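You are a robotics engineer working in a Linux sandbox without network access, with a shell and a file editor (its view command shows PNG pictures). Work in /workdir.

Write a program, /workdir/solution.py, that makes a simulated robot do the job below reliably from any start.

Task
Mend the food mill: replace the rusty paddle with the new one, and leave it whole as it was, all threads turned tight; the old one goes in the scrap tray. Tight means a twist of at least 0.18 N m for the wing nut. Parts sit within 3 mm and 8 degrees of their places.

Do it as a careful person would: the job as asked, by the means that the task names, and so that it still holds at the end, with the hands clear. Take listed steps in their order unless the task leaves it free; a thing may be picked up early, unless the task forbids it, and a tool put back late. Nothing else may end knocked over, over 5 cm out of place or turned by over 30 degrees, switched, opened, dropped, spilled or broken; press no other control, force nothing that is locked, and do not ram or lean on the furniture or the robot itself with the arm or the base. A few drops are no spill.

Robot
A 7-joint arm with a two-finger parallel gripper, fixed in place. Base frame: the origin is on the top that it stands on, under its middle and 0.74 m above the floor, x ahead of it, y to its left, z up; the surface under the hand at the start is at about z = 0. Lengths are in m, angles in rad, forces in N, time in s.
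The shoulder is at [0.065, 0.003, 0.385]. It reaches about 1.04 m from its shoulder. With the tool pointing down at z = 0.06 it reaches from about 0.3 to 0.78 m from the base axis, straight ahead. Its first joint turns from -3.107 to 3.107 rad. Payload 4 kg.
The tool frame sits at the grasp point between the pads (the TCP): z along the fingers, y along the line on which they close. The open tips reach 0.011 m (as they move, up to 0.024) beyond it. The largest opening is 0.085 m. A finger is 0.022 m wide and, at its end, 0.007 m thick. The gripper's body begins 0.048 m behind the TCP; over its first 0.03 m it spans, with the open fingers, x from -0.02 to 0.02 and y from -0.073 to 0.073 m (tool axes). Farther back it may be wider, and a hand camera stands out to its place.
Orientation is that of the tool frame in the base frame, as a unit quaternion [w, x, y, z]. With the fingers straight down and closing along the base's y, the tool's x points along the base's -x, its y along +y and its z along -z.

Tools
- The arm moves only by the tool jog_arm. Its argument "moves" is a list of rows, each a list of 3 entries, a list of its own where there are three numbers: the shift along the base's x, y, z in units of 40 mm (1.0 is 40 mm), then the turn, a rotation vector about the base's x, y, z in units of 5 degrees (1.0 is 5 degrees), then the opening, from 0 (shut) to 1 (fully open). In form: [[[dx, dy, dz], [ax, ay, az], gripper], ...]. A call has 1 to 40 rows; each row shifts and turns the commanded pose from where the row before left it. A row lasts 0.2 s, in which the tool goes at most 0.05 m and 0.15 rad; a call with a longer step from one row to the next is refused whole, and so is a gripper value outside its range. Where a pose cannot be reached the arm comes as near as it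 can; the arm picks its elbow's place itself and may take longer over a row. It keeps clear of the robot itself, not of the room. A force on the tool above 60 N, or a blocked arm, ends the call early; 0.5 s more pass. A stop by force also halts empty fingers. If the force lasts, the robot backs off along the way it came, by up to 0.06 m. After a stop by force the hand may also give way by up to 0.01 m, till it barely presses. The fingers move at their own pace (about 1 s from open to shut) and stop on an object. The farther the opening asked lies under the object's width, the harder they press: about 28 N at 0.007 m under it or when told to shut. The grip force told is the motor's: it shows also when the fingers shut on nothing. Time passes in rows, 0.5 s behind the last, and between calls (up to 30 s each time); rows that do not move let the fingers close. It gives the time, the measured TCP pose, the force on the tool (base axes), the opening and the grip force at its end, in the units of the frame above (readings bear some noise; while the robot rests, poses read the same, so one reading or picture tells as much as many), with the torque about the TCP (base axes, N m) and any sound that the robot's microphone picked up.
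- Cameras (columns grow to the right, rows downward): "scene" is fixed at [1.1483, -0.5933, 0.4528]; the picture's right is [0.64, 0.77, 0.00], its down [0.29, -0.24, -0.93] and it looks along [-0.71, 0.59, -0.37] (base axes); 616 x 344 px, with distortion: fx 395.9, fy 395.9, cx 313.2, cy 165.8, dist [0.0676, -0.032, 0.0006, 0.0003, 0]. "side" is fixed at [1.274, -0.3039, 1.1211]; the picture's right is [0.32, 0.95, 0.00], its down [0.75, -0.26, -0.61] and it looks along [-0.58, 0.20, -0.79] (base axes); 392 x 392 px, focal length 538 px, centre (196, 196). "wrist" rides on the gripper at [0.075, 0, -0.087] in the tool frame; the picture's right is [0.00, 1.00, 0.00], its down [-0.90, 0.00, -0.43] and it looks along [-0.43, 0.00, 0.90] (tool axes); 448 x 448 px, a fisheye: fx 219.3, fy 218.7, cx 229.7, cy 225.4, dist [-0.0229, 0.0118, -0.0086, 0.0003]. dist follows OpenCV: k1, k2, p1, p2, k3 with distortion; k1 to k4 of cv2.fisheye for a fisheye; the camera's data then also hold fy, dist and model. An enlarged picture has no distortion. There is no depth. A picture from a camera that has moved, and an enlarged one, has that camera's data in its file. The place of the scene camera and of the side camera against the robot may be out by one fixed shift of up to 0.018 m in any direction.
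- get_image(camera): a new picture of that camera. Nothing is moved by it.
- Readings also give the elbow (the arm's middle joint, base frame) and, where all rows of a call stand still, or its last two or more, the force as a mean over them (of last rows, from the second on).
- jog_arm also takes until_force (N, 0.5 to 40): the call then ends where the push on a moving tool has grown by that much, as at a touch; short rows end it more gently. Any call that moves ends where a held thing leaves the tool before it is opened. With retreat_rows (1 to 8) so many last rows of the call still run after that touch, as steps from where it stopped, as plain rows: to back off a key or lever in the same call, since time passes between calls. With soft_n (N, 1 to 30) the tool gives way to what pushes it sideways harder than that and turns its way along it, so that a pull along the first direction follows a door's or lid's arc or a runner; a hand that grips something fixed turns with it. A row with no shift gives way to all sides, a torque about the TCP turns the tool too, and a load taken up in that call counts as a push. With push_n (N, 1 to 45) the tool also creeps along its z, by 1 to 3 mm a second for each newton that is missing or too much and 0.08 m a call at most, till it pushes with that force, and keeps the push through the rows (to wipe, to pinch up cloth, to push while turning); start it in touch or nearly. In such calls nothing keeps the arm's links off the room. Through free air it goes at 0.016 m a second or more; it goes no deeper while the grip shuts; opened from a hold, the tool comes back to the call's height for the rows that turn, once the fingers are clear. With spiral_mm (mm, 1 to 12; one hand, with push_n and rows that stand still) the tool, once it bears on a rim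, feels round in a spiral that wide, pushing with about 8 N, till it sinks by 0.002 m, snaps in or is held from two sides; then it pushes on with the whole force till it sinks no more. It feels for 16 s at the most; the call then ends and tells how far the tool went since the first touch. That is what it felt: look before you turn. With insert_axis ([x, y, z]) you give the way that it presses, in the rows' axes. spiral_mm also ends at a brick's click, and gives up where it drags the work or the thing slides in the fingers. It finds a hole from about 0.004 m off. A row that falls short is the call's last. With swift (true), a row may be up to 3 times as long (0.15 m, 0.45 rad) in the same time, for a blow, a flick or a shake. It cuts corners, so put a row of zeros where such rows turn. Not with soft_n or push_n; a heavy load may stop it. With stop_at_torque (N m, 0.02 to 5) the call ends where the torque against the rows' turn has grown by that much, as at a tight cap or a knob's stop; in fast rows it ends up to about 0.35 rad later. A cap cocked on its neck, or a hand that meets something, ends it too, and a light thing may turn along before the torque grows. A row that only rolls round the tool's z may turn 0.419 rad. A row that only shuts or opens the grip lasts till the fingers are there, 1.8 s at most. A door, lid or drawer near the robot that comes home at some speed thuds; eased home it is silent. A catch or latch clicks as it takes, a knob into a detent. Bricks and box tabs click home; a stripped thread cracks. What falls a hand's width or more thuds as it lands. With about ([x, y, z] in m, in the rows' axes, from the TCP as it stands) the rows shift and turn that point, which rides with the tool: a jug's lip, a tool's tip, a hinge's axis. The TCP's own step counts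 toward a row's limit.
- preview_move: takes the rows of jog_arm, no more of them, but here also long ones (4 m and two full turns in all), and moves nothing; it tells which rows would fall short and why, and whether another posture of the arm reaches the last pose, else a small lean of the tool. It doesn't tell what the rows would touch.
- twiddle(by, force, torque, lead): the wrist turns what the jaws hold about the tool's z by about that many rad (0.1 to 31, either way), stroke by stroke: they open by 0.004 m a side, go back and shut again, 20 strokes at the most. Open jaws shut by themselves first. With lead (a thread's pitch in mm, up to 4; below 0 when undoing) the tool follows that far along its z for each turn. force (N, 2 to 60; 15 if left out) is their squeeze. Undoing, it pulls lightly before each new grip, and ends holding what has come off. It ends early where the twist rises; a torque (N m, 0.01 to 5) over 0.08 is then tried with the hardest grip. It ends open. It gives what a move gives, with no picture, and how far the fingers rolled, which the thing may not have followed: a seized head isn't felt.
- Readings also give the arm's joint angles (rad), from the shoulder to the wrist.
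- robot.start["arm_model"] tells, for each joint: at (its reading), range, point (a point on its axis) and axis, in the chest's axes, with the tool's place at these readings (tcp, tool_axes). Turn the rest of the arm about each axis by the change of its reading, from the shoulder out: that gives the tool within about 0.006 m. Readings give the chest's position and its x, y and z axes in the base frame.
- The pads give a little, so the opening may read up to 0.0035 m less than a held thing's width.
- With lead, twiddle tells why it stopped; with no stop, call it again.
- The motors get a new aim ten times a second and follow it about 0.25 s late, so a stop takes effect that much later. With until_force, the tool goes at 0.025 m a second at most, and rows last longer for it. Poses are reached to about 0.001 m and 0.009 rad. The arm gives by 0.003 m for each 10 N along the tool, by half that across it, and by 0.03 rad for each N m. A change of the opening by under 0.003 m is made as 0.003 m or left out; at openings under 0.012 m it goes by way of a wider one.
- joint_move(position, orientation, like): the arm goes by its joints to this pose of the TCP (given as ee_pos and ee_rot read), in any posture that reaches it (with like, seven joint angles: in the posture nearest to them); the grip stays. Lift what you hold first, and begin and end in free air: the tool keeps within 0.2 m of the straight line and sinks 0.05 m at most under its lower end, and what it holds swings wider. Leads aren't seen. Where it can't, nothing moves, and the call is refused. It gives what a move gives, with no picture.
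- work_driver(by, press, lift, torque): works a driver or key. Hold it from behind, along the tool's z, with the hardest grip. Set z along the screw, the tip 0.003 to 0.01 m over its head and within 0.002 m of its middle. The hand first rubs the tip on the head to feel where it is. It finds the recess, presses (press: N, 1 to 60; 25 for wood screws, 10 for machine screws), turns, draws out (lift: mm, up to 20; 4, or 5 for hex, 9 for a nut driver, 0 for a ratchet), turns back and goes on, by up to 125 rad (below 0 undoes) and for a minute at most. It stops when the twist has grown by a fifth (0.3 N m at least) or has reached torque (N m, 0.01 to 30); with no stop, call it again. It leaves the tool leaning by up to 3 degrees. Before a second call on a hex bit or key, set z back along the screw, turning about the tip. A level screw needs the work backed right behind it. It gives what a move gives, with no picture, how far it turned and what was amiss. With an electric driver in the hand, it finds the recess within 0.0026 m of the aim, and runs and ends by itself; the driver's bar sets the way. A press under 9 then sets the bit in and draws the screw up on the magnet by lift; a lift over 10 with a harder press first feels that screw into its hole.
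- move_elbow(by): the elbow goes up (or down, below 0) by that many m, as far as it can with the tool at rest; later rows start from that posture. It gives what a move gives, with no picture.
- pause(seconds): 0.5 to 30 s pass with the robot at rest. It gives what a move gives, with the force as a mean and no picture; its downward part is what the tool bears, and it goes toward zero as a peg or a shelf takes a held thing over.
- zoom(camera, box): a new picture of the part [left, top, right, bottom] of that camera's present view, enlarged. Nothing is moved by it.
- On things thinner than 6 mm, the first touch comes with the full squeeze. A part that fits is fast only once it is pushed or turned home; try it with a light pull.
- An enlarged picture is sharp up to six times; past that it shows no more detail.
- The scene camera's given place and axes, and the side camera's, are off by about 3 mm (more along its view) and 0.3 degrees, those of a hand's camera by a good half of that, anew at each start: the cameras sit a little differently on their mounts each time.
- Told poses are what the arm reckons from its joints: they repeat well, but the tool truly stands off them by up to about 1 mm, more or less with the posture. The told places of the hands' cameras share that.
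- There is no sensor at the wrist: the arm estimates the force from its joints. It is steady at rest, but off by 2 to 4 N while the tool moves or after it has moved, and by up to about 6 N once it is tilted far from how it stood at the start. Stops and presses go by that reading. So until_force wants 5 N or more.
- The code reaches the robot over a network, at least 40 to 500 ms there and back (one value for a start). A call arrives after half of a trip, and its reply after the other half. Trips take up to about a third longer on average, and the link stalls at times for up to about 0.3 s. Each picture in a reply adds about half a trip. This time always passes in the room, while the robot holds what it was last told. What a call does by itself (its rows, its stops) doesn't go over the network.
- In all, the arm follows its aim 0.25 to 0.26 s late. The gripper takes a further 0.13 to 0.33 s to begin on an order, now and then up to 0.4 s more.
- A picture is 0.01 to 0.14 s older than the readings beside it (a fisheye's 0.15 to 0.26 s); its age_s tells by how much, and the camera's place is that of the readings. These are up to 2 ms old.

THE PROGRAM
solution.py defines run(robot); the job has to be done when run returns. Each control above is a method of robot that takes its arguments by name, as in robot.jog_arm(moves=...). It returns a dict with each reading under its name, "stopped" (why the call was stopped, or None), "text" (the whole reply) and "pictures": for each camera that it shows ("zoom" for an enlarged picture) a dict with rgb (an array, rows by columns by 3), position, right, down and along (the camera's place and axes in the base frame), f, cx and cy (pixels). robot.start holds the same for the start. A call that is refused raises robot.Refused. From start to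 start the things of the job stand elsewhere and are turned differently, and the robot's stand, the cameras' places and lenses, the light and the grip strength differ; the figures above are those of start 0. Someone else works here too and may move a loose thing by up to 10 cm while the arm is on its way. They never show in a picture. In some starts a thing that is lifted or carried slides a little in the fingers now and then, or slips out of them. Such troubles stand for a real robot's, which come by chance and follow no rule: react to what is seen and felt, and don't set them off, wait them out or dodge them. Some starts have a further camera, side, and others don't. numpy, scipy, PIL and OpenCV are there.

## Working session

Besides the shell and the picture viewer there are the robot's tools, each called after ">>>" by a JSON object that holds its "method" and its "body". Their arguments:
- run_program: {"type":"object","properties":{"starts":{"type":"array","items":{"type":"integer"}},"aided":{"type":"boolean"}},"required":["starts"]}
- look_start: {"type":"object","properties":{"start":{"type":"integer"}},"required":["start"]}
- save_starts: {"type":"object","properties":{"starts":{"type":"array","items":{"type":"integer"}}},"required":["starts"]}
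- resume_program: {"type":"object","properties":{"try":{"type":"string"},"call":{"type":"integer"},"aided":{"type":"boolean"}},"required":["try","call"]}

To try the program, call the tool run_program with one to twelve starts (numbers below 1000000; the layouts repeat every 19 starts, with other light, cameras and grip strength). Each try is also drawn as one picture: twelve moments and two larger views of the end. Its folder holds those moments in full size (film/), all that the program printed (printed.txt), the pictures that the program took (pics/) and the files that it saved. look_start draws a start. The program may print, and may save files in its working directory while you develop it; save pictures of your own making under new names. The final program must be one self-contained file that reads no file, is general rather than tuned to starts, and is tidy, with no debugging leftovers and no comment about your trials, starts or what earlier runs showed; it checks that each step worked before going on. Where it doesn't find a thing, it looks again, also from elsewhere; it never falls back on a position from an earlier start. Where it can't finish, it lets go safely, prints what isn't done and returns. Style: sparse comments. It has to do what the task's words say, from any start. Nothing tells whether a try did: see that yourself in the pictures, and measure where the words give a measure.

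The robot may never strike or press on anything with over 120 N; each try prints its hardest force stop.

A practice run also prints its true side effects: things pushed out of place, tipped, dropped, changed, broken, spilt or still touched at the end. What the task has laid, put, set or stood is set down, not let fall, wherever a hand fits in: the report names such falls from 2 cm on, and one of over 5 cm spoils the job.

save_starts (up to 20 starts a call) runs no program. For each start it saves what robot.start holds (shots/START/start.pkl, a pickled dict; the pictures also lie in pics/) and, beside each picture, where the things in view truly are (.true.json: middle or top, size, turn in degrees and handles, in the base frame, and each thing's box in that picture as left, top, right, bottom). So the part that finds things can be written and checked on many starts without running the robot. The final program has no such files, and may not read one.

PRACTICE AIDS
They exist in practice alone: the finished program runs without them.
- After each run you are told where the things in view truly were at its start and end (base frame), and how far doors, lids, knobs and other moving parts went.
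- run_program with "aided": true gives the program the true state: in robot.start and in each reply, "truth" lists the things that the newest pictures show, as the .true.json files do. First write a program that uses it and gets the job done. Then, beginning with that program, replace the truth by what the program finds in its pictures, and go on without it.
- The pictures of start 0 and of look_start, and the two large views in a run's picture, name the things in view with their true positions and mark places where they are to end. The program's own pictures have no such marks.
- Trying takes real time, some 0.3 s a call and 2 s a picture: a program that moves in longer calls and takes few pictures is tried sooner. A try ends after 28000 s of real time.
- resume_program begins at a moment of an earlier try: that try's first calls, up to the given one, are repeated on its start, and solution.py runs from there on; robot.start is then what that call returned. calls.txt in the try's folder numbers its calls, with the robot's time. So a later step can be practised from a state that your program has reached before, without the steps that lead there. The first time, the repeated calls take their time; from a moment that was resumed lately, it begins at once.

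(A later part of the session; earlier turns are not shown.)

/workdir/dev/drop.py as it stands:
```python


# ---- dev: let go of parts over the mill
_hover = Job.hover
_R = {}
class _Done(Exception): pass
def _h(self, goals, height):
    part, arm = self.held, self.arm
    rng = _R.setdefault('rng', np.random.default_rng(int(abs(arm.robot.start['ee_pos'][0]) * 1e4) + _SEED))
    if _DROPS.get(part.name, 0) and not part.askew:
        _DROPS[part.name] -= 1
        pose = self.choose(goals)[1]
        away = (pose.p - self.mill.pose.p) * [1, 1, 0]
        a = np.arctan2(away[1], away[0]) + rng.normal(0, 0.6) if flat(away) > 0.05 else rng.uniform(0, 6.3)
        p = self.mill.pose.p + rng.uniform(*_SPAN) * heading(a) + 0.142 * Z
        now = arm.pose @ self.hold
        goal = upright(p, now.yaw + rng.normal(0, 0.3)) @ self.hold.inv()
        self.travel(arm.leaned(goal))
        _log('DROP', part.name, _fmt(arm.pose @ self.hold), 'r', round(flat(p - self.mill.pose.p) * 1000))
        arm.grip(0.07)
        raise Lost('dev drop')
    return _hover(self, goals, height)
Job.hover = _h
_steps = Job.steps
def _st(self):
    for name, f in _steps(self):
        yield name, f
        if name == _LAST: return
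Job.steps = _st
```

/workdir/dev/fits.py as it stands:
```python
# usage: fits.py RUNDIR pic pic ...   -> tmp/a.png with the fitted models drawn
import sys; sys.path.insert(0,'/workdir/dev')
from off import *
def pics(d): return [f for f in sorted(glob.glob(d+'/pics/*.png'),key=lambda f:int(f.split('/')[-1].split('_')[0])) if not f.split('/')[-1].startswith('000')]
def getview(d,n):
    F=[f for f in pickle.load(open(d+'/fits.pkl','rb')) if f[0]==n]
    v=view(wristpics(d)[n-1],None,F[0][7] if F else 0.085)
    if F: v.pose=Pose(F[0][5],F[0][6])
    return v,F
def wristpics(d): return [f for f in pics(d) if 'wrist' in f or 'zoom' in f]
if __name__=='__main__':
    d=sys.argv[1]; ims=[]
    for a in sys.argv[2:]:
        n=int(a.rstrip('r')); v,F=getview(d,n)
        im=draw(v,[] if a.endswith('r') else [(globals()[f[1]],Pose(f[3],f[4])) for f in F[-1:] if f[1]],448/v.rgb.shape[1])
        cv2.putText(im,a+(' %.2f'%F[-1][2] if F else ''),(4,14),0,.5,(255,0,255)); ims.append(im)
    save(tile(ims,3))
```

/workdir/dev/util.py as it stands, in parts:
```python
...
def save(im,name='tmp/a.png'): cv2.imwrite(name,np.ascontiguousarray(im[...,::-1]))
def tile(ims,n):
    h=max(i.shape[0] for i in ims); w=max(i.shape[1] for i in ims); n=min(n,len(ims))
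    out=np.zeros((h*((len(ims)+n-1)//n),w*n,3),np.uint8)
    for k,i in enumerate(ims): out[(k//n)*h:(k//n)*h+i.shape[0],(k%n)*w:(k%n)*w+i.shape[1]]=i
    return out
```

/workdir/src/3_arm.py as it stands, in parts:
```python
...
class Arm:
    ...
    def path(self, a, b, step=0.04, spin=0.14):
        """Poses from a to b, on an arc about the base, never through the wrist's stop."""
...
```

```bash
cd /workdir
python - <<'E'
import sys; sys.path.insert(0,'/workdir/dev')
from fits import *
ims=[]
for s,ns in ((0,(39,40,41)),(2,(19,20,21)),(9,(39,40,41)),(10,(19,20,21))):
    d=f'/workdir/runs/021_start{s}'
    for n in ns:
        v,F=getview(d,n); im=cv2.resize(v.rgb.astype(np.uint8),(448,448)); cv2.putText(im,f'{s}:{n}',(4,14),0,.5,(255,0,255)); ims.append(im)
save(tile(ims,3))
E
```

```text
(no output)
```

View /workdir/tmp/a.png

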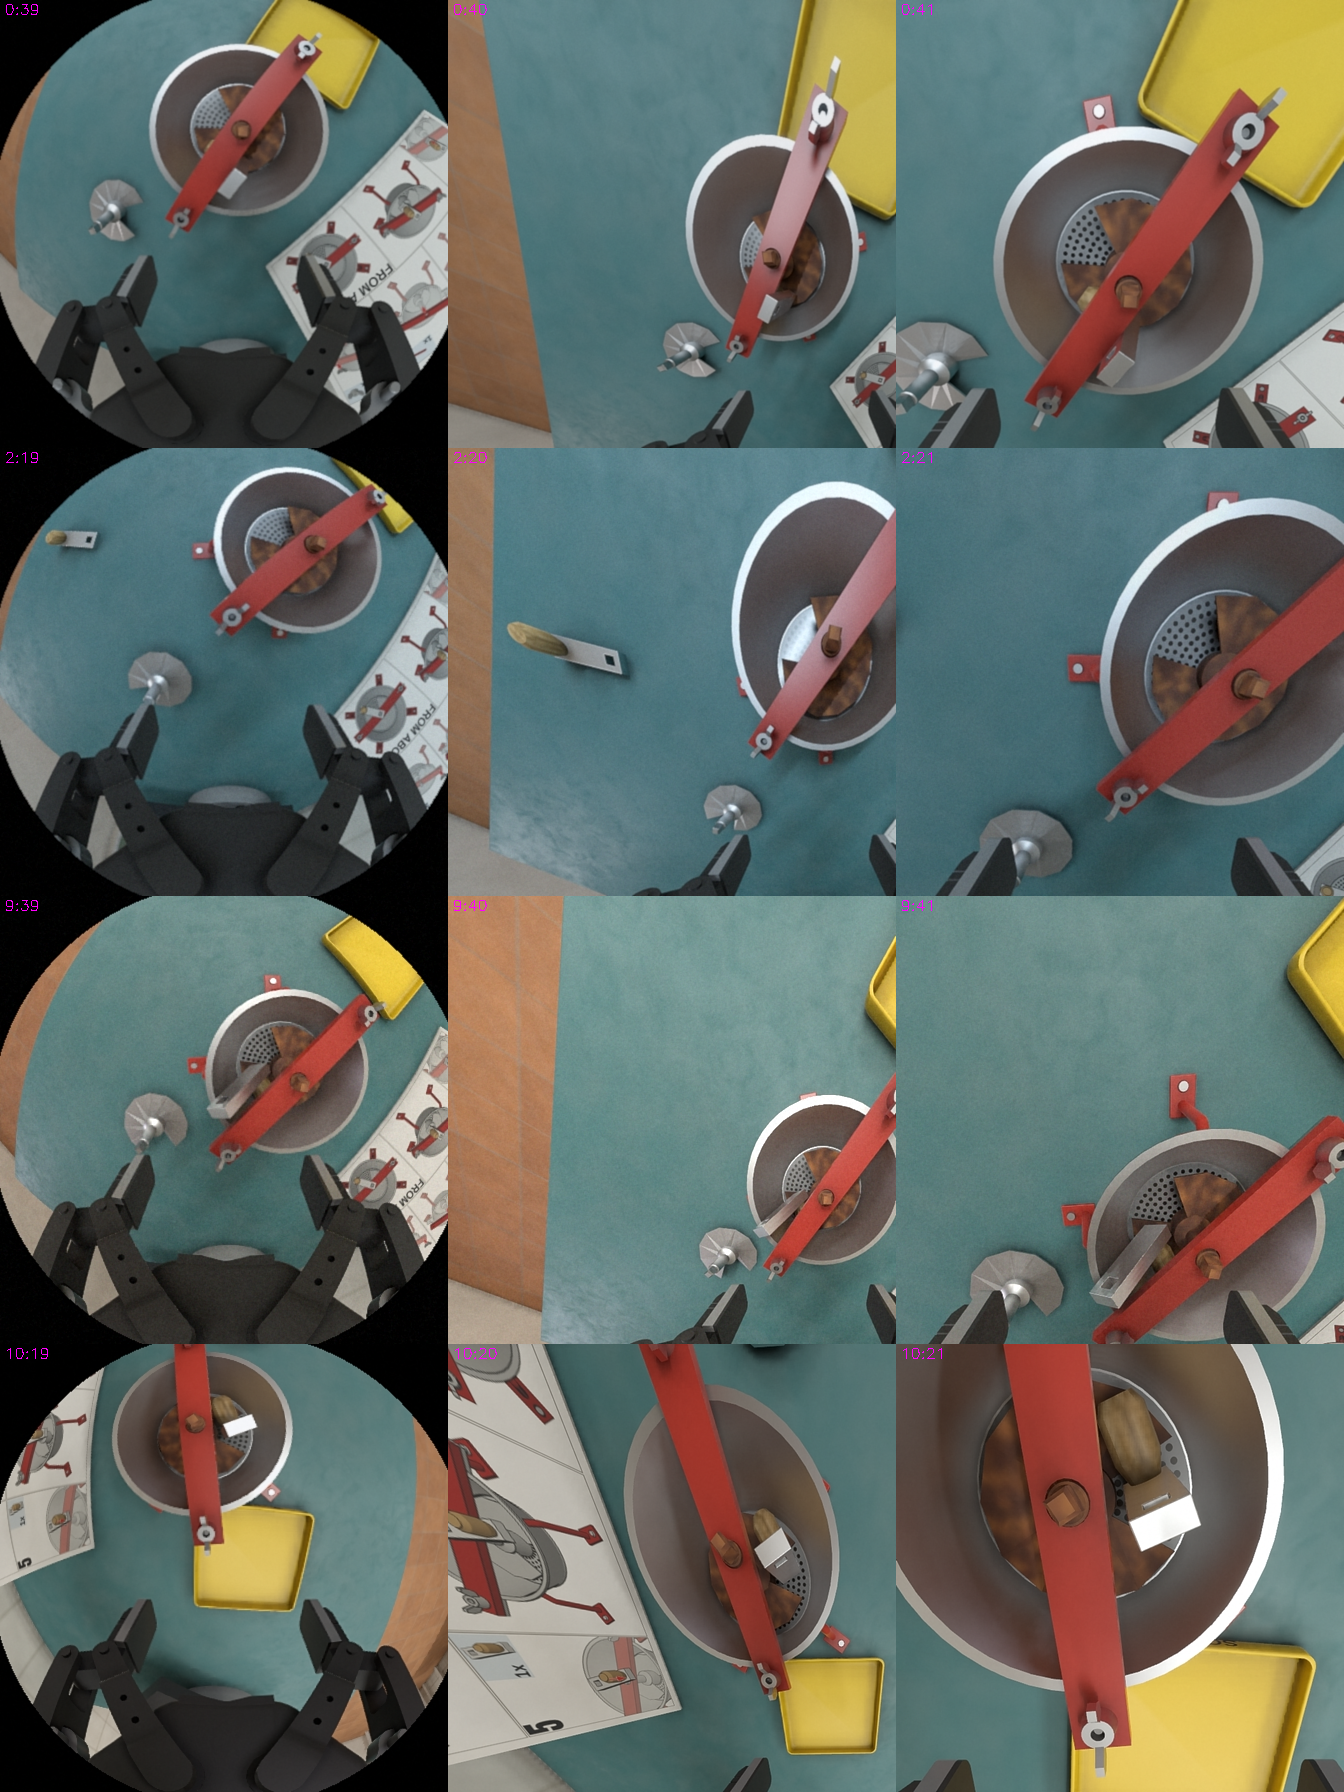

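```bash
cd /workdir && wc -l src/*.py && cat src/1_geom.py && cat build.sh
```

```text
  218 src/1_geom.py
  282 src/2_see.py
  205 src/3_arm.py
  933 src/4_job.py
 1638 total
"""Replace the rusty paddle of the food mill.

The wrist camera finds every part by fitting a model of its edges. The mill is taken apart onto
free spots of the table and put together again in the order of its leaflet.
"""
from contextlib import suppress

import cv2
import numpy as np
from scipy.optimize import least_squares
from scipy.spatial import ConvexHull
from scipy.spatial.transform import Rotation

MM = 1e-3
DEG = np.pi / 180
X, Y, Z = np.eye(3)
NIL = np.zeros(3)


class Failed(Exception):
    """A step can't be done."""


class Lost(Failed):
    """The part is no longer in the fingers."""


class Short(Failed):
    """The arm can't take the pose."""


# Geometry

def wrap(a, period=2 * np.pi):
    return (a + period / 2) % period - period / 2


def square_to(a, b):
    """The angle nearest to b that is whole quarter turns from a."""
    return b + wrap(a - b, np.pi / 2)


def heading(a):
    return np.array([np.cos(a), np.sin(a), 0.0])


def turn(v):
    return Rotation.from_rotvec(v).as_matrix()


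def rotvec(R):
    return Rotation.from_matrix(R).as_rotvec()


def flat(v):
    return np.linalg.norm(np.asarray(v)[..., :2], axis=-1)


def steps(half, step):
    n = int(round(half / step))
    return np.arange(-n, n + 1) * step


def lattice(half, step, a=X, b=Y):
    s = steps(half, step)
    return (s[:, None, None] * a + s[None, :, None] * b).reshape(-1, 3)


class Pose:
    def __init__(self, p, R=np.eye(3)):
        self.p, self.R = np.array(p, float), np.array(R, float)

    def __matmul__(self, other):
        if isinstance(other, Pose):
            return Pose(self.p + self.R @ other.p, self.R @ other.R)
        return np.asarray(other) @ self.R.T + self.p

    def __add__(self, shift):
        return Pose(self.p + shift, self.R)

    def inv(self):
        return Pose(-self.R.T @ self.p, self.R.T)

    def turned(self, v, about=None):
        R, about = turn(v), self.p if about is None else about
        return Pose(about + R @ (self.p - about), R @ self.R)

    @property
    def yaw(self):
        return np.arctan2(self.R[1, 0], self.R[0, 0])

    @property
    def tilt(self):
        return np.arccos(np.clip(self.R[2, 2], -1, 1))


def upright(p, yaw):
    return Pose(p, turn(yaw * Z))


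def level(pose):
    return upright(pose.p, pose.yaw)


def near(a, b, distance, angle):
    return np.linalg.norm(a.p - b.p) < distance and np.linalg.norm(rotvec(a.R @ b.R.T)) < angle


def hand(p, yaw, lean=0.0):
    """Fingers down, the camera on the side of yaw, the tips leaning that way."""
    return Pose(p, turn(yaw * Z) @ np.diag([1.0, -1.0, -1.0]) @ turn(lean * Y))


# Edge models, in mm, with the origin under each part's axis

class Edges:
    """Points on lines (from, to, how many, the two faces that meet there); by default always in sight."""

    def __init__(self, lines, true_to=0.15):
        pts, tan, faces = [], [], []
        for a, b, n, *meeting in lines:
            a, b = np.array(a, float), np.array(b, float)
            pts += [a + (b - a) * (k + 0.5) / n for k in range(n)]
            tan += [(b - a) / n] * n
            faces += [meeting or [Z, -Z]] * n
        self.pts, self.tan, self.faces = np.array(pts) * MM, np.array(tan) * MM, np.array(faces)
        self.sharp = (self.faces[:, 0] * self.faces[:, 1]).sum(1) < 0.7
        self.offsets = (self.faces * self.pts[:, None]).sum(2)
        self.radius, self.true_to = flat(self.pts).max(), true_to * MM
        self.middle = (self.pts.min(0) + self.pts.max(0)) / 2

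    def shown(self, eye):
        """Which points are on an outline or a crease, seen from a place in the part's frame."""
        a, b = (eye @ self.faces[:, k].T > self.offsets[:, k] for k in (0, 1))
        return (a != b) | (a & self.sharp)


def ring(x, z, r, n, spare=0.0, face=None):
    """A level circle, less the arcs within spare of the x axis."""
    out = []
    for a in (np.arange(n) + 0.5) * 2 * np.pi / n:
        p, t = np.array([x, 0, z]) + r * heading(a), np.pi * r / n * heading(a + np.pi / 2)
        if abs(p[1]) >= spare:
            out.append((p - t, p + t, 1))
    return out if face is None else on(face, out)


def on(face, lines):
    """Lines that show only with their face."""
    return [(*line, face, NIL) for line in lines]


def sides(x0, x1, half, z, n):
    return [((x0, y, z), (x1, y, z), n) for y in (-half, half)]


def across(xs, half, z, n):
    return [((x, -half, z), (x, half, z), n) for x in xs]


def oblong(x0, x1, half, z, nx, ny):
    return sides(x0, x1, half, z, nx) + across((x0, x1), half, z, ny)


def blade():
    v = [51 * heading(k * 30 * DEG) + (3.5 + 1.85 * k) * Z for k in range(11)]
    return [(a, b, 6) for a, b in zip(v, v[1:])] + [(a, a * [0.45, 0.45, 1], 9) for a in (v[0], v[-1])]


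def lathe(x, profile, n=16):
    return [[x, 0, z] + r * heading(2 * np.pi * k / n) for r, z in profile for k in range(n)]


def slab(outline, half):
    return [(x, y, z) for x, z in outline for y in (-half, half)]


def solid(spacing, *pieces):
    """The edges of convex pieces, less those that lie in or on another piece."""
    hulls, out = [ConvexHull(piece) for piece in pieces], []
    for hull in hulls:
        for i, k in np.ndindex(*hull.neighbors.shape):
            j = hull.neighbors[i, k]
            one, other = hull.equations[[i, j], :3]
            if j > i and one @ other < 0.9999:
                a, b = hull.points[np.delete(hull.simplices[i], k)]
                cuts = np.linspace(a, b, int(np.linalg.norm(b - a) / spacing) + 2)
                out += [(p, q, 1, one, other) for p, q in zip(cuts, cuts[1:])
                        if all((h.equations @ np.r_[(p + q) / 2, 1]).max() > 0.3 for h in hulls if h is not hull)]
    return out


RIM = ring(0, 98, 86, 56, spare=16) + ring(0, 98, 80, 56, spare=16)
SQUARE = oblong(-3.55, 3.55, 3.55, 84, 4, 4)
MILL = Edges(RIM + sides(20, 82, 14, 108, 12) + sides(-82, -20, 14, 108, 12)
             + across((-112, 112), 14, 108, 6)
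             + [e for x in (-98, 98) for e in ring(x, 119, 7.5, 14) + ring(x, 119, 3.3, 8)])
BRIDGE = Edges(oblong(-112, 112, 14, 10, 32, 10) + ring(0, 10, 8.6, 20)
               + ring(98, 10, 3.7, 14) + ring(-98, 10, 3.7, 14))
CRANK = Edges(sides(-11, 42, 11.9, 11, 18) + across((-11.8,), 11, 11, 12)
              + oblong(-5.6, 5.6, 5.6, 11, 8, 8) + ring(57, 48, 8, 20))
NUT = Edges(ring(0, 11, 7.5, 32, spare=2.6) + ring(0, 11, 3.3, 20)
            + oblong(12, 17, 2, 20, 4, 3) + oblong(-17, -12, 2, 20, 4, 3))
PADDLE = Edges(blade() + SQUARE)
SHAFT = Edges(SQUARE + oblong(-5, 5, 5, 81, 4, 4) + ring(0, 68, 8, 24))
TRAY = Edges(sides(-66, 66, 78.5, 22, 20) + across((-78.5, 78.5), 66, 22, 20))

WING = [(6.5, 2), (14, 6), (18, 15), (17, 20), (12, 20), (6.5, 10)]
NUT_BODY = Edges(solid(3, lathe(0, [(9, 0), (7.5, 11)]), slab(WING, 2), slab([(-x, z) for x, z in WING], 2))
                 + ring(0, 11, 3.3, 8, face=Z) + ring(0, 0, 3.3, 8, face=-Z), 0.35)
CRANK_BODY = Edges(solid(6, slab([(-12, 0), (69, 0), (69, 11), (-12, 11)], 12),
                         lathe(57, [(8, 11), (11.4, 23), (11.4, 42), (8, 48)]))
                   + on(Z, oblong(-5.6, 5.6, 5.6, 11, 2, 2)) + on(-Z, oblong(-5.6, 5.6, 5.6, 0, 2, 2)), 0.5)
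BRIDGE_BODY = Edges(solid(10, slab([(-112, 0), (112, 0), (112, 10), (-112, 10)], 14))
                    + [e for x, r in ((0, 8.6), (98, 3.7), (-98, 3.7))
                       for e in ring(x, 10, r, 6, face=Z) + ring(x, 0, r, 6, face=-Z)], 0.5)
PADDLE_BODY = Edges(blade() + solid(7, lathe(0, [(16, 0), (16, 24), (8, 30)], 12), lathe(0, [(8, 29), (8, 68)], 12),
                                    slab([(-5, 68), (5, 68), (5, 82), (-5, 82)], 5)), 0.5)
#!/bin/sh
cat src/1_geom.py src/2_see.py src/3_arm.py src/4_job.py "$@" > solution.py
```

```bash
cd /workdir && cat src/2_see.py
```

```text
# Vision

class View:
    """A wrist picture with the pose of its camera and of the tool."""

    def __init__(self, pic, mount, error, gap):
        self.pic, self.gap = pic, gap
        self.rgb = np.asarray(pic['rgb'], np.float32)
        self.smooth = cv2.GaussianBlur(self.rgb, (0, 0), 0.8)
        self.told = camera_pose(pic)
        self.tool = self.told @ mount.inv()
        self.correct(error)

    def correct(self, error):
        self.pose = self.told @ Pose(error[:3], turn(error[3:]))

    def project(self, P):
        return project(self.pic, self.pose, P)

    def scale(self, p):
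        """Pixels per metre at a point."""
        uv = self.project(p + MM * np.array([NIL, X, Y]))
        return np.sqrt(abs(np.linalg.det(uv[1:] - uv[0]))) / MM

    def sees(self, P):
        """Which points are in the picture and not behind the gripper."""
        h, w = self.rgb.shape[:2]
        uv = self.project(P)
        seen = ((uv > 3) & (uv < [w - 4, h - 4])).all(-1)
        if self.pic.get('model') == 'fisheye':
            seen &= flat(uv - [self.pic['cx'], self.pic['cy']]) < 0.5 * w
        to_tool = self.tool.inv()
        eye = to_tool @ self.pose.p
        ray = to_tool @ P - eye
        tip = fingertip(self.gap) + MM
        for x in (11.5 * MM, 0.0, -11.5 * MM):
            t = (x - eye[0]) / np.minimum(ray[..., 0], -1e-9)
            y, z = abs(eye[1] + t * ray[..., 1]), eye[2] + t * ray[..., 2]
            out = y - self.gap / 2
            finger = (z < tip) & (out > -0.7 * MM) & (out < 9 * MM + 0.7 * (tip - z))
            inner = np.where(z > -0.055, np.minimum(self.gap / 2, 0.01 + 0.75 * (z + 0.055)), -1)
            seen &= ~((t < 1) & (finger | ((z < -10 * MM) & (y > inner) & (y < 0.09))))
        return seen

    def behind(self, P, points):
        """Which of P are hidden by a thing with these points."""
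        mask = np.zeros(self.rgb.shape[:2], np.uint8)
        cv2.fillConvexPoly(mask, cv2.convexHull(self.project(points).astype(np.int32)), 1)
        return self.sample(cv2.dilate(mask, np.ones((15, 15))), self.project(P)) > 0

    def sample(self, image, uv):
        h, w = image.shape[:2]
        i = np.rint(uv).astype(int)
        return image[i[..., 1].clip(0, h - 1), i[..., 0].clip(0, w - 1)]

    def outline(self, model, pose):
        """Pixels and normals of the model's edges, and which of them show."""
        P = pose @ model.pts
        uv = self.project(P)
        t = self.project(P + 0.1 * model.tan @ pose.R.T) - uv
        t /= flat(t)[:, None] + 1e-12
        return uv, t[:, ::-1] * [1, -1], self.sees(P) & model.shown(pose.inv() @ self.pose.p)

    def grain(self, sigma):
        """Edge directions as complex numbers of doubled angle, near 1 in size on a clear edge."""
        image = cv2.GaussianBlur(self.rgb, (0, 0), sigma)
        g = (cv2.Sobel(image, cv2.CV_32F, 1, 0) + 1j * cv2.Sobel(image, cv2.CV_32F, 0, 1)) / 8
        return (g * g).sum(2) / ((abs(g) ** 2).sum(2) + (7 / sigma) ** 2)

    def search(self, model, poses, shifts, step):
        """The best of the poses at each shift, as (score, pose), the best first."""
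        grain = self.grain(np.clip(0.45 * step * self.scale(poses[0].p), 0.8, 12))
        best, which = np.full(len(shifts), -1.0), np.zeros(len(shifts), int)
        thin = slice(None, None, 2 if len(model.pts) > 100 else 1)
        for k, pose in enumerate(poses):
            _, n, seen = (a[thin] for a in self.outline(model, pose))
            want = np.conj(n[seen] @ [1, 1j]) ** 2
            for i in range(0, len(shifts), 2000):
                P = shifts[i:i + 2000, None] + (pose @ model.pts[thin][seen])
                score = (self.sample(grain, self.project(P)) * want).real.sum(1)
                score /= max(seen.sum(), 0.4 * len(seen))
                better = np.flatnonzero(score > best[i:i + 2000])
                best[i + better], which[i + better] = score[better], k
        return [(best[i], poses[which[i]] + shifts[i]) for i in np.argsort(-best)[:400]]

    def support(self, model, P, R, grain):
        """How well the edge directions bear out the model at many poses."""
        shown = model.shown(np.einsum('nji,nj->ni', R, self.pose.p - P))
        which = np.nonzero(shown)[0]
        a, b = (self.project((P[:, None] + pts @ R.transpose(0, 2, 1))[shown])
                for pts in (model.pts, model.pts + 0.1 * model.tan))
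        t = (b - a) @ [1, 1j] + 1e-9
        agree = -(self.sample(grain, a) * np.conj(t) ** 2).real / abs(t)
        return np.bincount(which, agree, len(P)) / np.bincount(which, abs(t), len(P))

    def snap(self, model, pose, reach):
        """For each model point the nearest clear edge along its normal, with a weight."""
        uv, normal, seen = self.outline(model, pose)
        s = np.arange(-reach - 1.5, reach + 1.6, 0.5)
        along = normal[:, ::-1] * [1, -1]
        profile = 0
        for side in (-1.5, 0, 1.5):
            at = ((uv + side * along)[:, None] + s[:, None] * normal[:, None]).astype(np.float32)
            profile += cv2.remap(self.smooth, at[..., 0], at[..., 1], cv2.INTER_LINEAR,
                                 borderMode=cv2.BORDER_REPLICATE) / 3
        g, s = np.linalg.norm(profile[:, 4:] - profile[:, :-4], axis=2) / 2, s[2:-2]
        peak = (g[:, 1:-1] >= g[:, :-2]) & (g[:, 1:-1] > g[:, 2:])
        worth = peak * np.sqrt(g[:, 1:-1]) * np.exp(-(s[1:-1] / reach) ** 2)
        k, i = worth.argmax(1) + 1, np.arange(len(uv))
        a, b, c = g[i, k - 1], g[i, k], g[i, k + 1]
        shift = (s[k] + 0.25 * (a - c) / np.minimum(a - 2 * b + c, -1e-6)).clip(-reach, reach)
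        weight = seen * (worth.max(1) > 0) * b ** 2 / (b ** 2 + 16)
        return uv + shift[:, None] * normal, normal, weight

    def misfit(self, model, pose, snapped):
        uv, normal, weight = snapped
        return ((self.project(pose @ model.pts) - uv) * normal).sum(1).clip(-99, 99) * weight

    def score(self, model, pose):
        """The share of the model's edges that the picture bears out."""
        uv, normal, seen = self.outline(model, pose)
        slack = max(1.0, model.true_to * self.scale(pose.p))
        snapped = self.snap(model, pose, 3 * slack)
        close = np.exp(-0.5 * (flat(snapped[0] - uv) / slack) ** 2)
        grain = self.sample(self.grain(1.0), snapped[0]) * np.conj(normal @ [1, 1j]) ** 2
        least = 0.4 * model.shown(pose.inv() @ self.pose.p).sum()
        return (seen * close * grain.real.clip(0, 1)).sum() / max(seen.sum(), least)

    def match(self, model, poses, shifts, step, play, axes=np.eye(3), tries=3):
        """Searches, refines the best few places and gives the best as (score, pose)."""
        found = distinct(self.search(model, poses, shifts, step), 2.5 * step, tries)
        return max((refine([self], model, pose, play, axes, 1.2 * step) for _, pose in found),
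                   key=lambda f: f[0])

    def chroma(self, P):
        """The colour at points in space, with the brightness taken out."""
        rgb = self.sample(self.smooth, self.project(P))
        return (rgb - rgb.mean(-1, keepdims=True)) / (rgb.mean(-1, keepdims=True) + 10)


def camera_pose(pic):
    axes = np.array([pic['right'], pic['down'], pic['along']], float).T
    return Pose(pic['position'], Rotation.from_matrix(axes).as_matrix())


def project(pic, camera, P):
    q = (np.asarray(P) - camera.p) @ camera.R
    x, y, z = q[..., 0], q[..., 1], q[..., 2]
    if pic.get('model') == 'fisheye':
        k, r = pic['dist'], np.hypot(x, y) + 1e-12
        t = np.arctan2(r, z)
        s = np.minimum(t, 1.2) ** 2
        g = t * (1 + s * (k[0] + s * (k[1] + s * (k[2] + s * k[3])))) / r
    else:
        g = 1 / np.maximum(z, 1e-3)
    return np.stack([pic['f'] * g * x + pic['cx'], pic.get('fy', pic['f']) * g * y + pic['cy']], -1)


def fingertip(gap):
    """How far the tips reach beyond the TCP at an opening."""
    return np.interp(gap, [0.0, 0.03, 0.05, 0.07, 0.085], [0.024, 0.0235, 0.0212, 0.0165, 0.011])


def refine(views, model, pose, play, axes=np.eye(3), slack=1.5 * MM):
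    """Gives (score, pose); play is how far the pose may be off along and about the axes, in mm and deg."""
    unit = np.array(play) * np.repeat([MM, DEG], 3)

    def at(x):
        return pose.turned(axes @ (x * unit)[3:]) + axes @ (x * unit)[:3]

    x = np.zeros(6)
    for reach in np.geomspace(max(3.0, slack * views[0].scale(pose.p)), 2.0, 4):
        snapped = [view.snap(model, at(x), reach) for view in views]
        soft = 0.35 * reach

        def cost(x):
            r = np.concatenate([view.misfit(model, at(x), s) for view, s in zip(views, snapped)])
            return np.r_[np.sign(r) * soft * np.sqrt(np.log1p((r / soft) ** 2)), x]

        x = least_squares(cost, x, method='lm', max_nfev=60).x
    return np.mean([view.score(model, at(x)) for view in views]), at(x)


def discover(views, model, p, spread, grounds, rng):
    """Finds a part that lies any way up near a point, on the table or on one of the grounds, which
    give a height for each place. Gives (score, pose), the best first."""
    pts = model.pts - model.middle
    levers = np.sqrt((pts ** 2).sum(1).mean() - (pts ** 2).mean(0))
    corners = pts[ConvexHull(pts).vertices]

    def rate(P, R, grains):
        P[:, 2] = np.maximum(P[:, 2], -(R[:, 2] @ corners.T).min(1))
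        P = P - R @ model.middle
        return np.concatenate([sum(view.support(model, P[i:i + 2000], R[i:i + 2000], grain)
                                   for view, grain in zip(views, grains)) for i in range(0, len(P), 2000)])

    n = 30000
    R = Rotation.from_quat(rng.normal(size=(n, 4))).as_matrix()
    tips = np.c_[rng.uniform(0, 2 * np.pi, n), rng.normal(0, 0.15, n), np.pi / 2 * rng.integers(4, size=n)]
    R[::2] = Rotation.from_euler('ZYX', tips[::2]).as_matrix()
    P = np.c_[p[:2] + rng.normal(0, spread / 2, (n, 2)), np.zeros(n)]
    for ground, some in zip(grounds, np.array_split(np.arange(n), len(grounds) + 1)):
        Q = P[some, None] + pts[::3] @ R[some].transpose(0, 2, 1)
        P[some, 2] = (ground(Q) - Q[..., 2]).max(1)
    size = np.clip(model.radius / 8, 2.5 * MM, 6 * MM)
    for blur, climbers, tries in ((size, 300, 8), (size / 2, 60, 24), (size / 5, 12, 60)):
        grains = [view.grain(max(0.8, 0.6 * blur * view.scale(p))) for view in views]
        worth = rate(P, R, grains)
        keep = np.argsort(-worth)[:climbers]
        P, R, worth = P[keep], R[keep], worth[keep]
        for stride in np.geomspace(1.2 * blur, 0.3 * blur, 10):
            P2 = np.repeat(P, tries, 0) + rng.normal(0, stride, (climbers * tries, 3))
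            spins = rng.normal(0, stride, P2.shape) / levers
            spins[::4] = rng.integers(12, size=(len(P2) // 4, 1)) * 30 * DEG * Z
            R2 = np.repeat(R, tries, 0) @ turn(spins)
            worth2 = rate(P2, R2, grains)
            best = worth2.reshape(climbers, tries).argmax(1) + tries * np.arange(climbers)
            up = worth2[best] > worth
            P[up], R[up], worth[up] = P2[best[up]], R2[best[up]], worth2[best[up]]
    found = [refine(views, model, Pose(P[i] - R[i] @ model.middle, R[i]), (3, 3, 3, 5, 5, 5))
             for i in np.argsort(-worth)[:4]]
    return sorted(found, key=lambda f: -f[0])


def distinct(found, apart, n):
    kept = []
    for score, pose in found:
        if len(kept) < n and all(np.linalg.norm(pose.p - k.p) > apart for _, k in kept):
            kept.append((score, pose))
    return kept


def redness(chroma):
    return chroma @ [1, -2, 1]


def yellowness(chroma):
    return np.minimum(chroma[..., 0], chroma[..., 1]) - chroma[..., 2]


def mill_guesses(view):
    """Places where a round rim has a long red bar across it."""
    spots = view.pose.p * [1, 1, 0] + lattice(0.6, 5 * MM)
    spots = spots[view.sees(spots + 0.1 * Z)]
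    spots = spots[(redness(view.chroma(spots[:, None] + 0.108 * Z + lattice(0.03, 0.015))) > 0.2).any(1)]
    if not len(spots):
        return []
    below = view.pose.p * [1, 1, 0]
    rims = view.search(Edges(ring(0, 98, 86, 48)), [Pose(below)], spots - below, 5 * MM)
    bar = np.array([[x, y, 108] for x in np.r_[-84:-20:8, 28:92:8] for y in (-7, 7, -26, 26)]) * MM
    found = []
    for score, rim in distinct(rims, 8 * MM, 40):
        for yaw in np.arange(0, 180, 3) * DEG:
            pose = upright(rim.p, yaw)
            red = redness(view.chroma(pose @ bar)).clip(0, 0.3).reshape(-1, 2, 2).mean((0, 2)) / 0.3
            found.append((score + red[0] - red[1], pose))
    return [f for f in distinct(sorted(found, key=lambda f: -f[0]), 0.05, 2) if f[0] > 0.8]


def calibrate(views, poses):
    """The camera's error on its mount and the mill's pose, from views all round the mill."""
    unit = np.array([2 * MM] * 3 + [0.2 * DEG] * 3 + [0.02, 0.02, 0.1])
    middle = upright(np.mean([p.p for p in poses], 0) * [1, 1, 0], poses[0].yaw)

    def apply(x):
        for view in views:
            view.correct((x * unit)[:6])
        return middle.turned(x[8] * unit[8] * Z) + np.r_[(x * unit)[6:8], 0]

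    x = np.zeros(9)
    for reach in (2.0, 2.5, 2.0):
        snapped = [view.snap(MILL, pose, reach) for view, pose in zip(views, poses)]

        def cost(x):
            mill = apply(x)
            return np.concatenate([v.misfit(MILL, mill, s) for v, s in zip(views, snapped)] + [x])

        x = least_squares(cost, x, loss='soft_l1', f_scale=0.7).x
        poses = [apply(x)] * len(views)
    return (x * unit)[:6], poses[0]
```

```bash
cd /workdir && cat src/3_arm.py
```

```text
# Motion

OPEN = 0.085
WRIST = 0.31
REACH = (0.265, 0.714)
TALL = 0.29
HIGH = 0.42


class Arm:
    def __init__(self, robot):
        self.robot = robot
        start = robot.start
        self.shoulder = (np.array(start['chest position'])
                         + np.array(start['arm_model']['point'][0]) * [1, 1, 0])
        self.opening = min(OPEN, start['finger_gap'])
        self.read(start)
        self.aim = self.pose
        self.lens = start['pictures']['wrist']
        self.mount = self.pose.inv() @ camera_pose(self.lens)
        self.mounts = [self.mount]
        self.error = np.zeros(6)

    def read(self, reply):
        w, x, y, z = reply['ee_rot']
        self.pose = Pose(reply['ee_pos'], Rotation.from_quat([x, y, z, w]).as_matrix())
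        self.force, self.twist = np.array(reply['wrist_force']), reply['torque'][2]
        self.gap, self.elbow = reply['finger_gap'], np.array(reply['elbow'])
        self.joints, self.stopped = reply['joint angles'], reply['stopped']
        self.rested = False

    def bearing(self, p):
        return np.arctan2(p[1] - self.shoulder[1], p[0] - self.shoulder[0])

    def roll(self, pose):
        """About the last joint's angle: zero with the camera facing away from the base."""
        return wrap(pose.yaw - self.bearing(pose.p))

    def stretch(self, pose):
        return np.linalg.norm(pose.p - WRIST * pose.R[:, 2] - self.shoulder)

    def reaches(self, pose):
        return REACH[0] < self.stretch(pose) < REACH[1]

    def leaned(self, pose, about=None):
        """The pose, leaned as little as brings it within reach."""
        axis = heading(self.bearing(pose.p) - np.pi / 2)
        for lean in sorted(steps(40, 1), key=abs):
            if self.reaches(pose.turned(lean * DEG * axis, about)):
                return pose.turned(lean * DEG * axis, about)
        return pose

    def run(self, rows, **options):
        """Rows are (pose, opening). True unless the motion was stopped."""
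        for i in range(0, len(rows), 40):
            moves = []
            for pose, opening in rows[i:i + 40]:
                moves.append([((pose.p - self.aim.p) / 0.04).tolist(),
                              (rotvec(pose.R @ self.aim.R.T) / (5 * DEG)).tolist(),
                              float(opening / OPEN)])
                self.aim, self.opening = pose, opening
            self.read(self.robot.jog_arm(moves=moves, **options))
            if self.stopped or 'push_n' in options:
                self.aim = self.pose
            if self.stopped:
                if 'left the tool' in self.stopped:
                    raise Lost('it slipped out of the fingers')
                return False
        return True

    def path(self, a, b, step=0.04, spin=0.14):
        """Poses from a to b, on an arc about the base, never through the wrist's stop."""
        def unpack(pose):
            tilt = rotvec(hand(NIL, pose.yaw).R.T @ pose.R)
            return np.r_[self.bearing(pose.p), flat(pose.p - self.shoulder), pose.p[2],
                         self.roll(pose), tilt]

        u, v = unpack(a), unpack(b)
        if abs(wrap(v[3] - u[3])) < 10 * DEG:
            v[3] = u[3] + wrap(v[3] - u[3])
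        d = v - u
        length = np.linalg.norm([d[0] * max(u[1], v[1]), d[1], d[2]])
        angle = np.hypot(d[0] + d[3], np.linalg.norm(d[4:]))
        n = max(1, int(np.ceil(max(length / step, angle / spin))))
        poses = []
        for k in range(1, n + 1):
            w = u + d * k / n
            p = self.shoulder * [1, 1, 0] + w[1] * heading(w[0]) + w[2] * Z
            poses.append(hand(p, w[0] + w[3]) @ Pose(NIL, turn(w[4:])))
        return poses

    def move(self, *goals, opening=None, step=0.04, rest=False):
        opening = self.opening if opening is None else opening
        poses = [self.aim]
        for goal in goals:
            poses += poses[-1:] * (len(poses) > 1) + self.path(poses[-1], goal, step)
        poses = poses[1:] + poses[-1:] * 2 * rest
        for _ in range(4):
            if self.run([(pose, opening) for pose in poses]):
                break
            if "robot's body" not in self.stopped:
                raise Failed('the hand met something: ' + self.stopped)
            k = np.argmin([np.linalg.norm(pose @ (0.1 * X) - self.pose @ (0.1 * X)) for pose in poses])
            poses = self.path(self.aim, poses[k], 0.01, 0.05) + poses[k:]
        self.rested = rest
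        if not near(self.pose, goals[-1], 8 * MM, 5 * DEG):
            self.aim = self.pose
            raise Short('the hand fell short of its goal')

    def reach_for(self, *goals, opening=None):
        """Comes as near as it can, which does for a look."""
        with suppress(Short):
            self.move(*goals, opening=opening, rest=True)

    def settle(self, goal, within=0.5 * MM):
        """Goes to a pose and corrects what the joints' friction leaves over."""
        self.move(goal, step=0.02, rest=True)
        for _ in range(5):
            shift, spin = goal.p - self.pose.p, rotvec(goal.R @ self.pose.R.T)
            if flat(shift) < within and abs(shift[2]) < 1.4 * within and abs(spin[2]) < within / 0.08:
                break
            self.run([(self.aim.turned(0.7 * spin) + 0.7 * shift, self.opening)])
        self.aim = Pose((self.aim.p + goal.p) / 2, self.aim.R)

    def grip(self, opening):
        self.run([(self.aim, opening)] * 2)

    def lower(self, depth, force=6.0, step=2 * MM):
        """Down until something bears; True if it did."""
        n = int(np.ceil(depth / step))
        rows = [(self.aim + -depth * k / n * Z, self.opening) for k in range(1, n + 1)]
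        return not self.run(rows, until_force=force)

    def spin_rows(self, start, angle, opening, step=0.39, about=None):
        n = max(1, int(np.ceil(abs(angle) / step)))
        return [(start.turned(angle * k / n * Z, about), opening) for k in range(1, n + 1)]

    def raise_elbow(self):
        """Turning the wrist lets the elbow drift aside and down; this brings it back."""
        side = heading(self.bearing(self.pose.p) + np.pi / 2)
        if abs((self.elbow - self.shoulder) @ side) > 0.16:
            with suppress(self.robot.Refused):
                self.read(self.robot.move_elbow(by=0.3))
                self.aim = self.pose

    def overlook(self, bearing, radius=0.5):
        return hand(self.shoulder * [1, 1, 0] + radius * heading(bearing) + HIGH * Z, bearing)

    @property
    def flipped(self):
        return self.pose.tilt > 140 * DEG and (self.joints[1] < 0 or abs(self.joints[4]) > 1.7)

    def unfold(self):
        """Goes back to the usual posture, high over the table, if the shoulder or the wrist has flipped."""
        for swing, radius in ((0, 0.46), (0.3, 0.52), (-0.3, 0.52), (0, 0.6)):
            if not self.flipped:
                return
            self.reach_for(self.leaned(self.aim + (HIGH - self.aim.p[2]) * Z))
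            bearing = np.clip(self.bearing(self.pose.p), -1.2, 1.2) + swing
            goal = self.overlook(bearing, radius)
            x, y, z, w = Rotation.from_matrix(goal.R).as_quat()
            with suppress(self.robot.Refused):
                self.read(self.robot.joint_move(position=goal.p.tolist(), orientation=[w, x, y, z],
                                                like=[bearing, 0.5, 0, 1.3, 0, 1.3, 0]))
                self.aim = self.pose

    def wake(self):
        """Opens the hand high over the table, with the wrist in the middle of its range."""
        if self.aim.p[2] < TALL + 0.01:
            self.reach_for(self.aim + (TALL + 0.02 - self.aim.p[2]) * Z)
        self.unfold()
        self.run(self.spin_rows(self.aim, -self.joints[6], OPEN))
        self.raise_elbow()

    def picture(self, points, margin):
        size = self.lens['rgb'].shape[1]
        if points is not None:
            around = np.asarray(points)[:, None] + margin * np.array([X, -X, Y, -Y])
            uv = project(self.lens, self.pose @ self.mount, around.reshape(-1, 3))
            half = max(np.ptp(uv, axis=0).max() / 2, size / 12)
            if half < 0.27 * size:
                middle = ((uv.min(0) + uv.max(0)) / 2).clip(half + 20, size - half - 20)
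                box = np.rint(np.r_[middle - half, middle + half]).astype(int).tolist()
                return self.robot.zoom(camera='wrist', box=box)['pictures']['zoom']
        return self.robot.get_image(camera='wrist')['pictures']['wrist']

    def look(self, points=None, margin=0.0):
        """A wrist picture taken at rest, enlarged to just hold the points if there are any."""
        if not self.rested:
            self.run([(self.aim, self.opening)])
        pic = self.picture(points, margin)
        self.mounts.append(self.pose.inv() @ camera_pose(pic))
        self.mount = Pose(np.median([m.p for m in self.mounts], 0),
                          turn(np.median([rotvec(m.R) for m in self.mounts], 0)))
        view = View(pic, self.mount, self.error, self.gap)
        self.pose, self.rested = view.tool, True
        return view

    def viewpoint(self, p, yaw, height):
        """The hand's pose with the camera at a height straight over a point."""
        pose = hand(NIL, yaw)
        eye = p + height * Z
        return self.leaned(pose + (eye - pose @ self.mount.p), eye)
```

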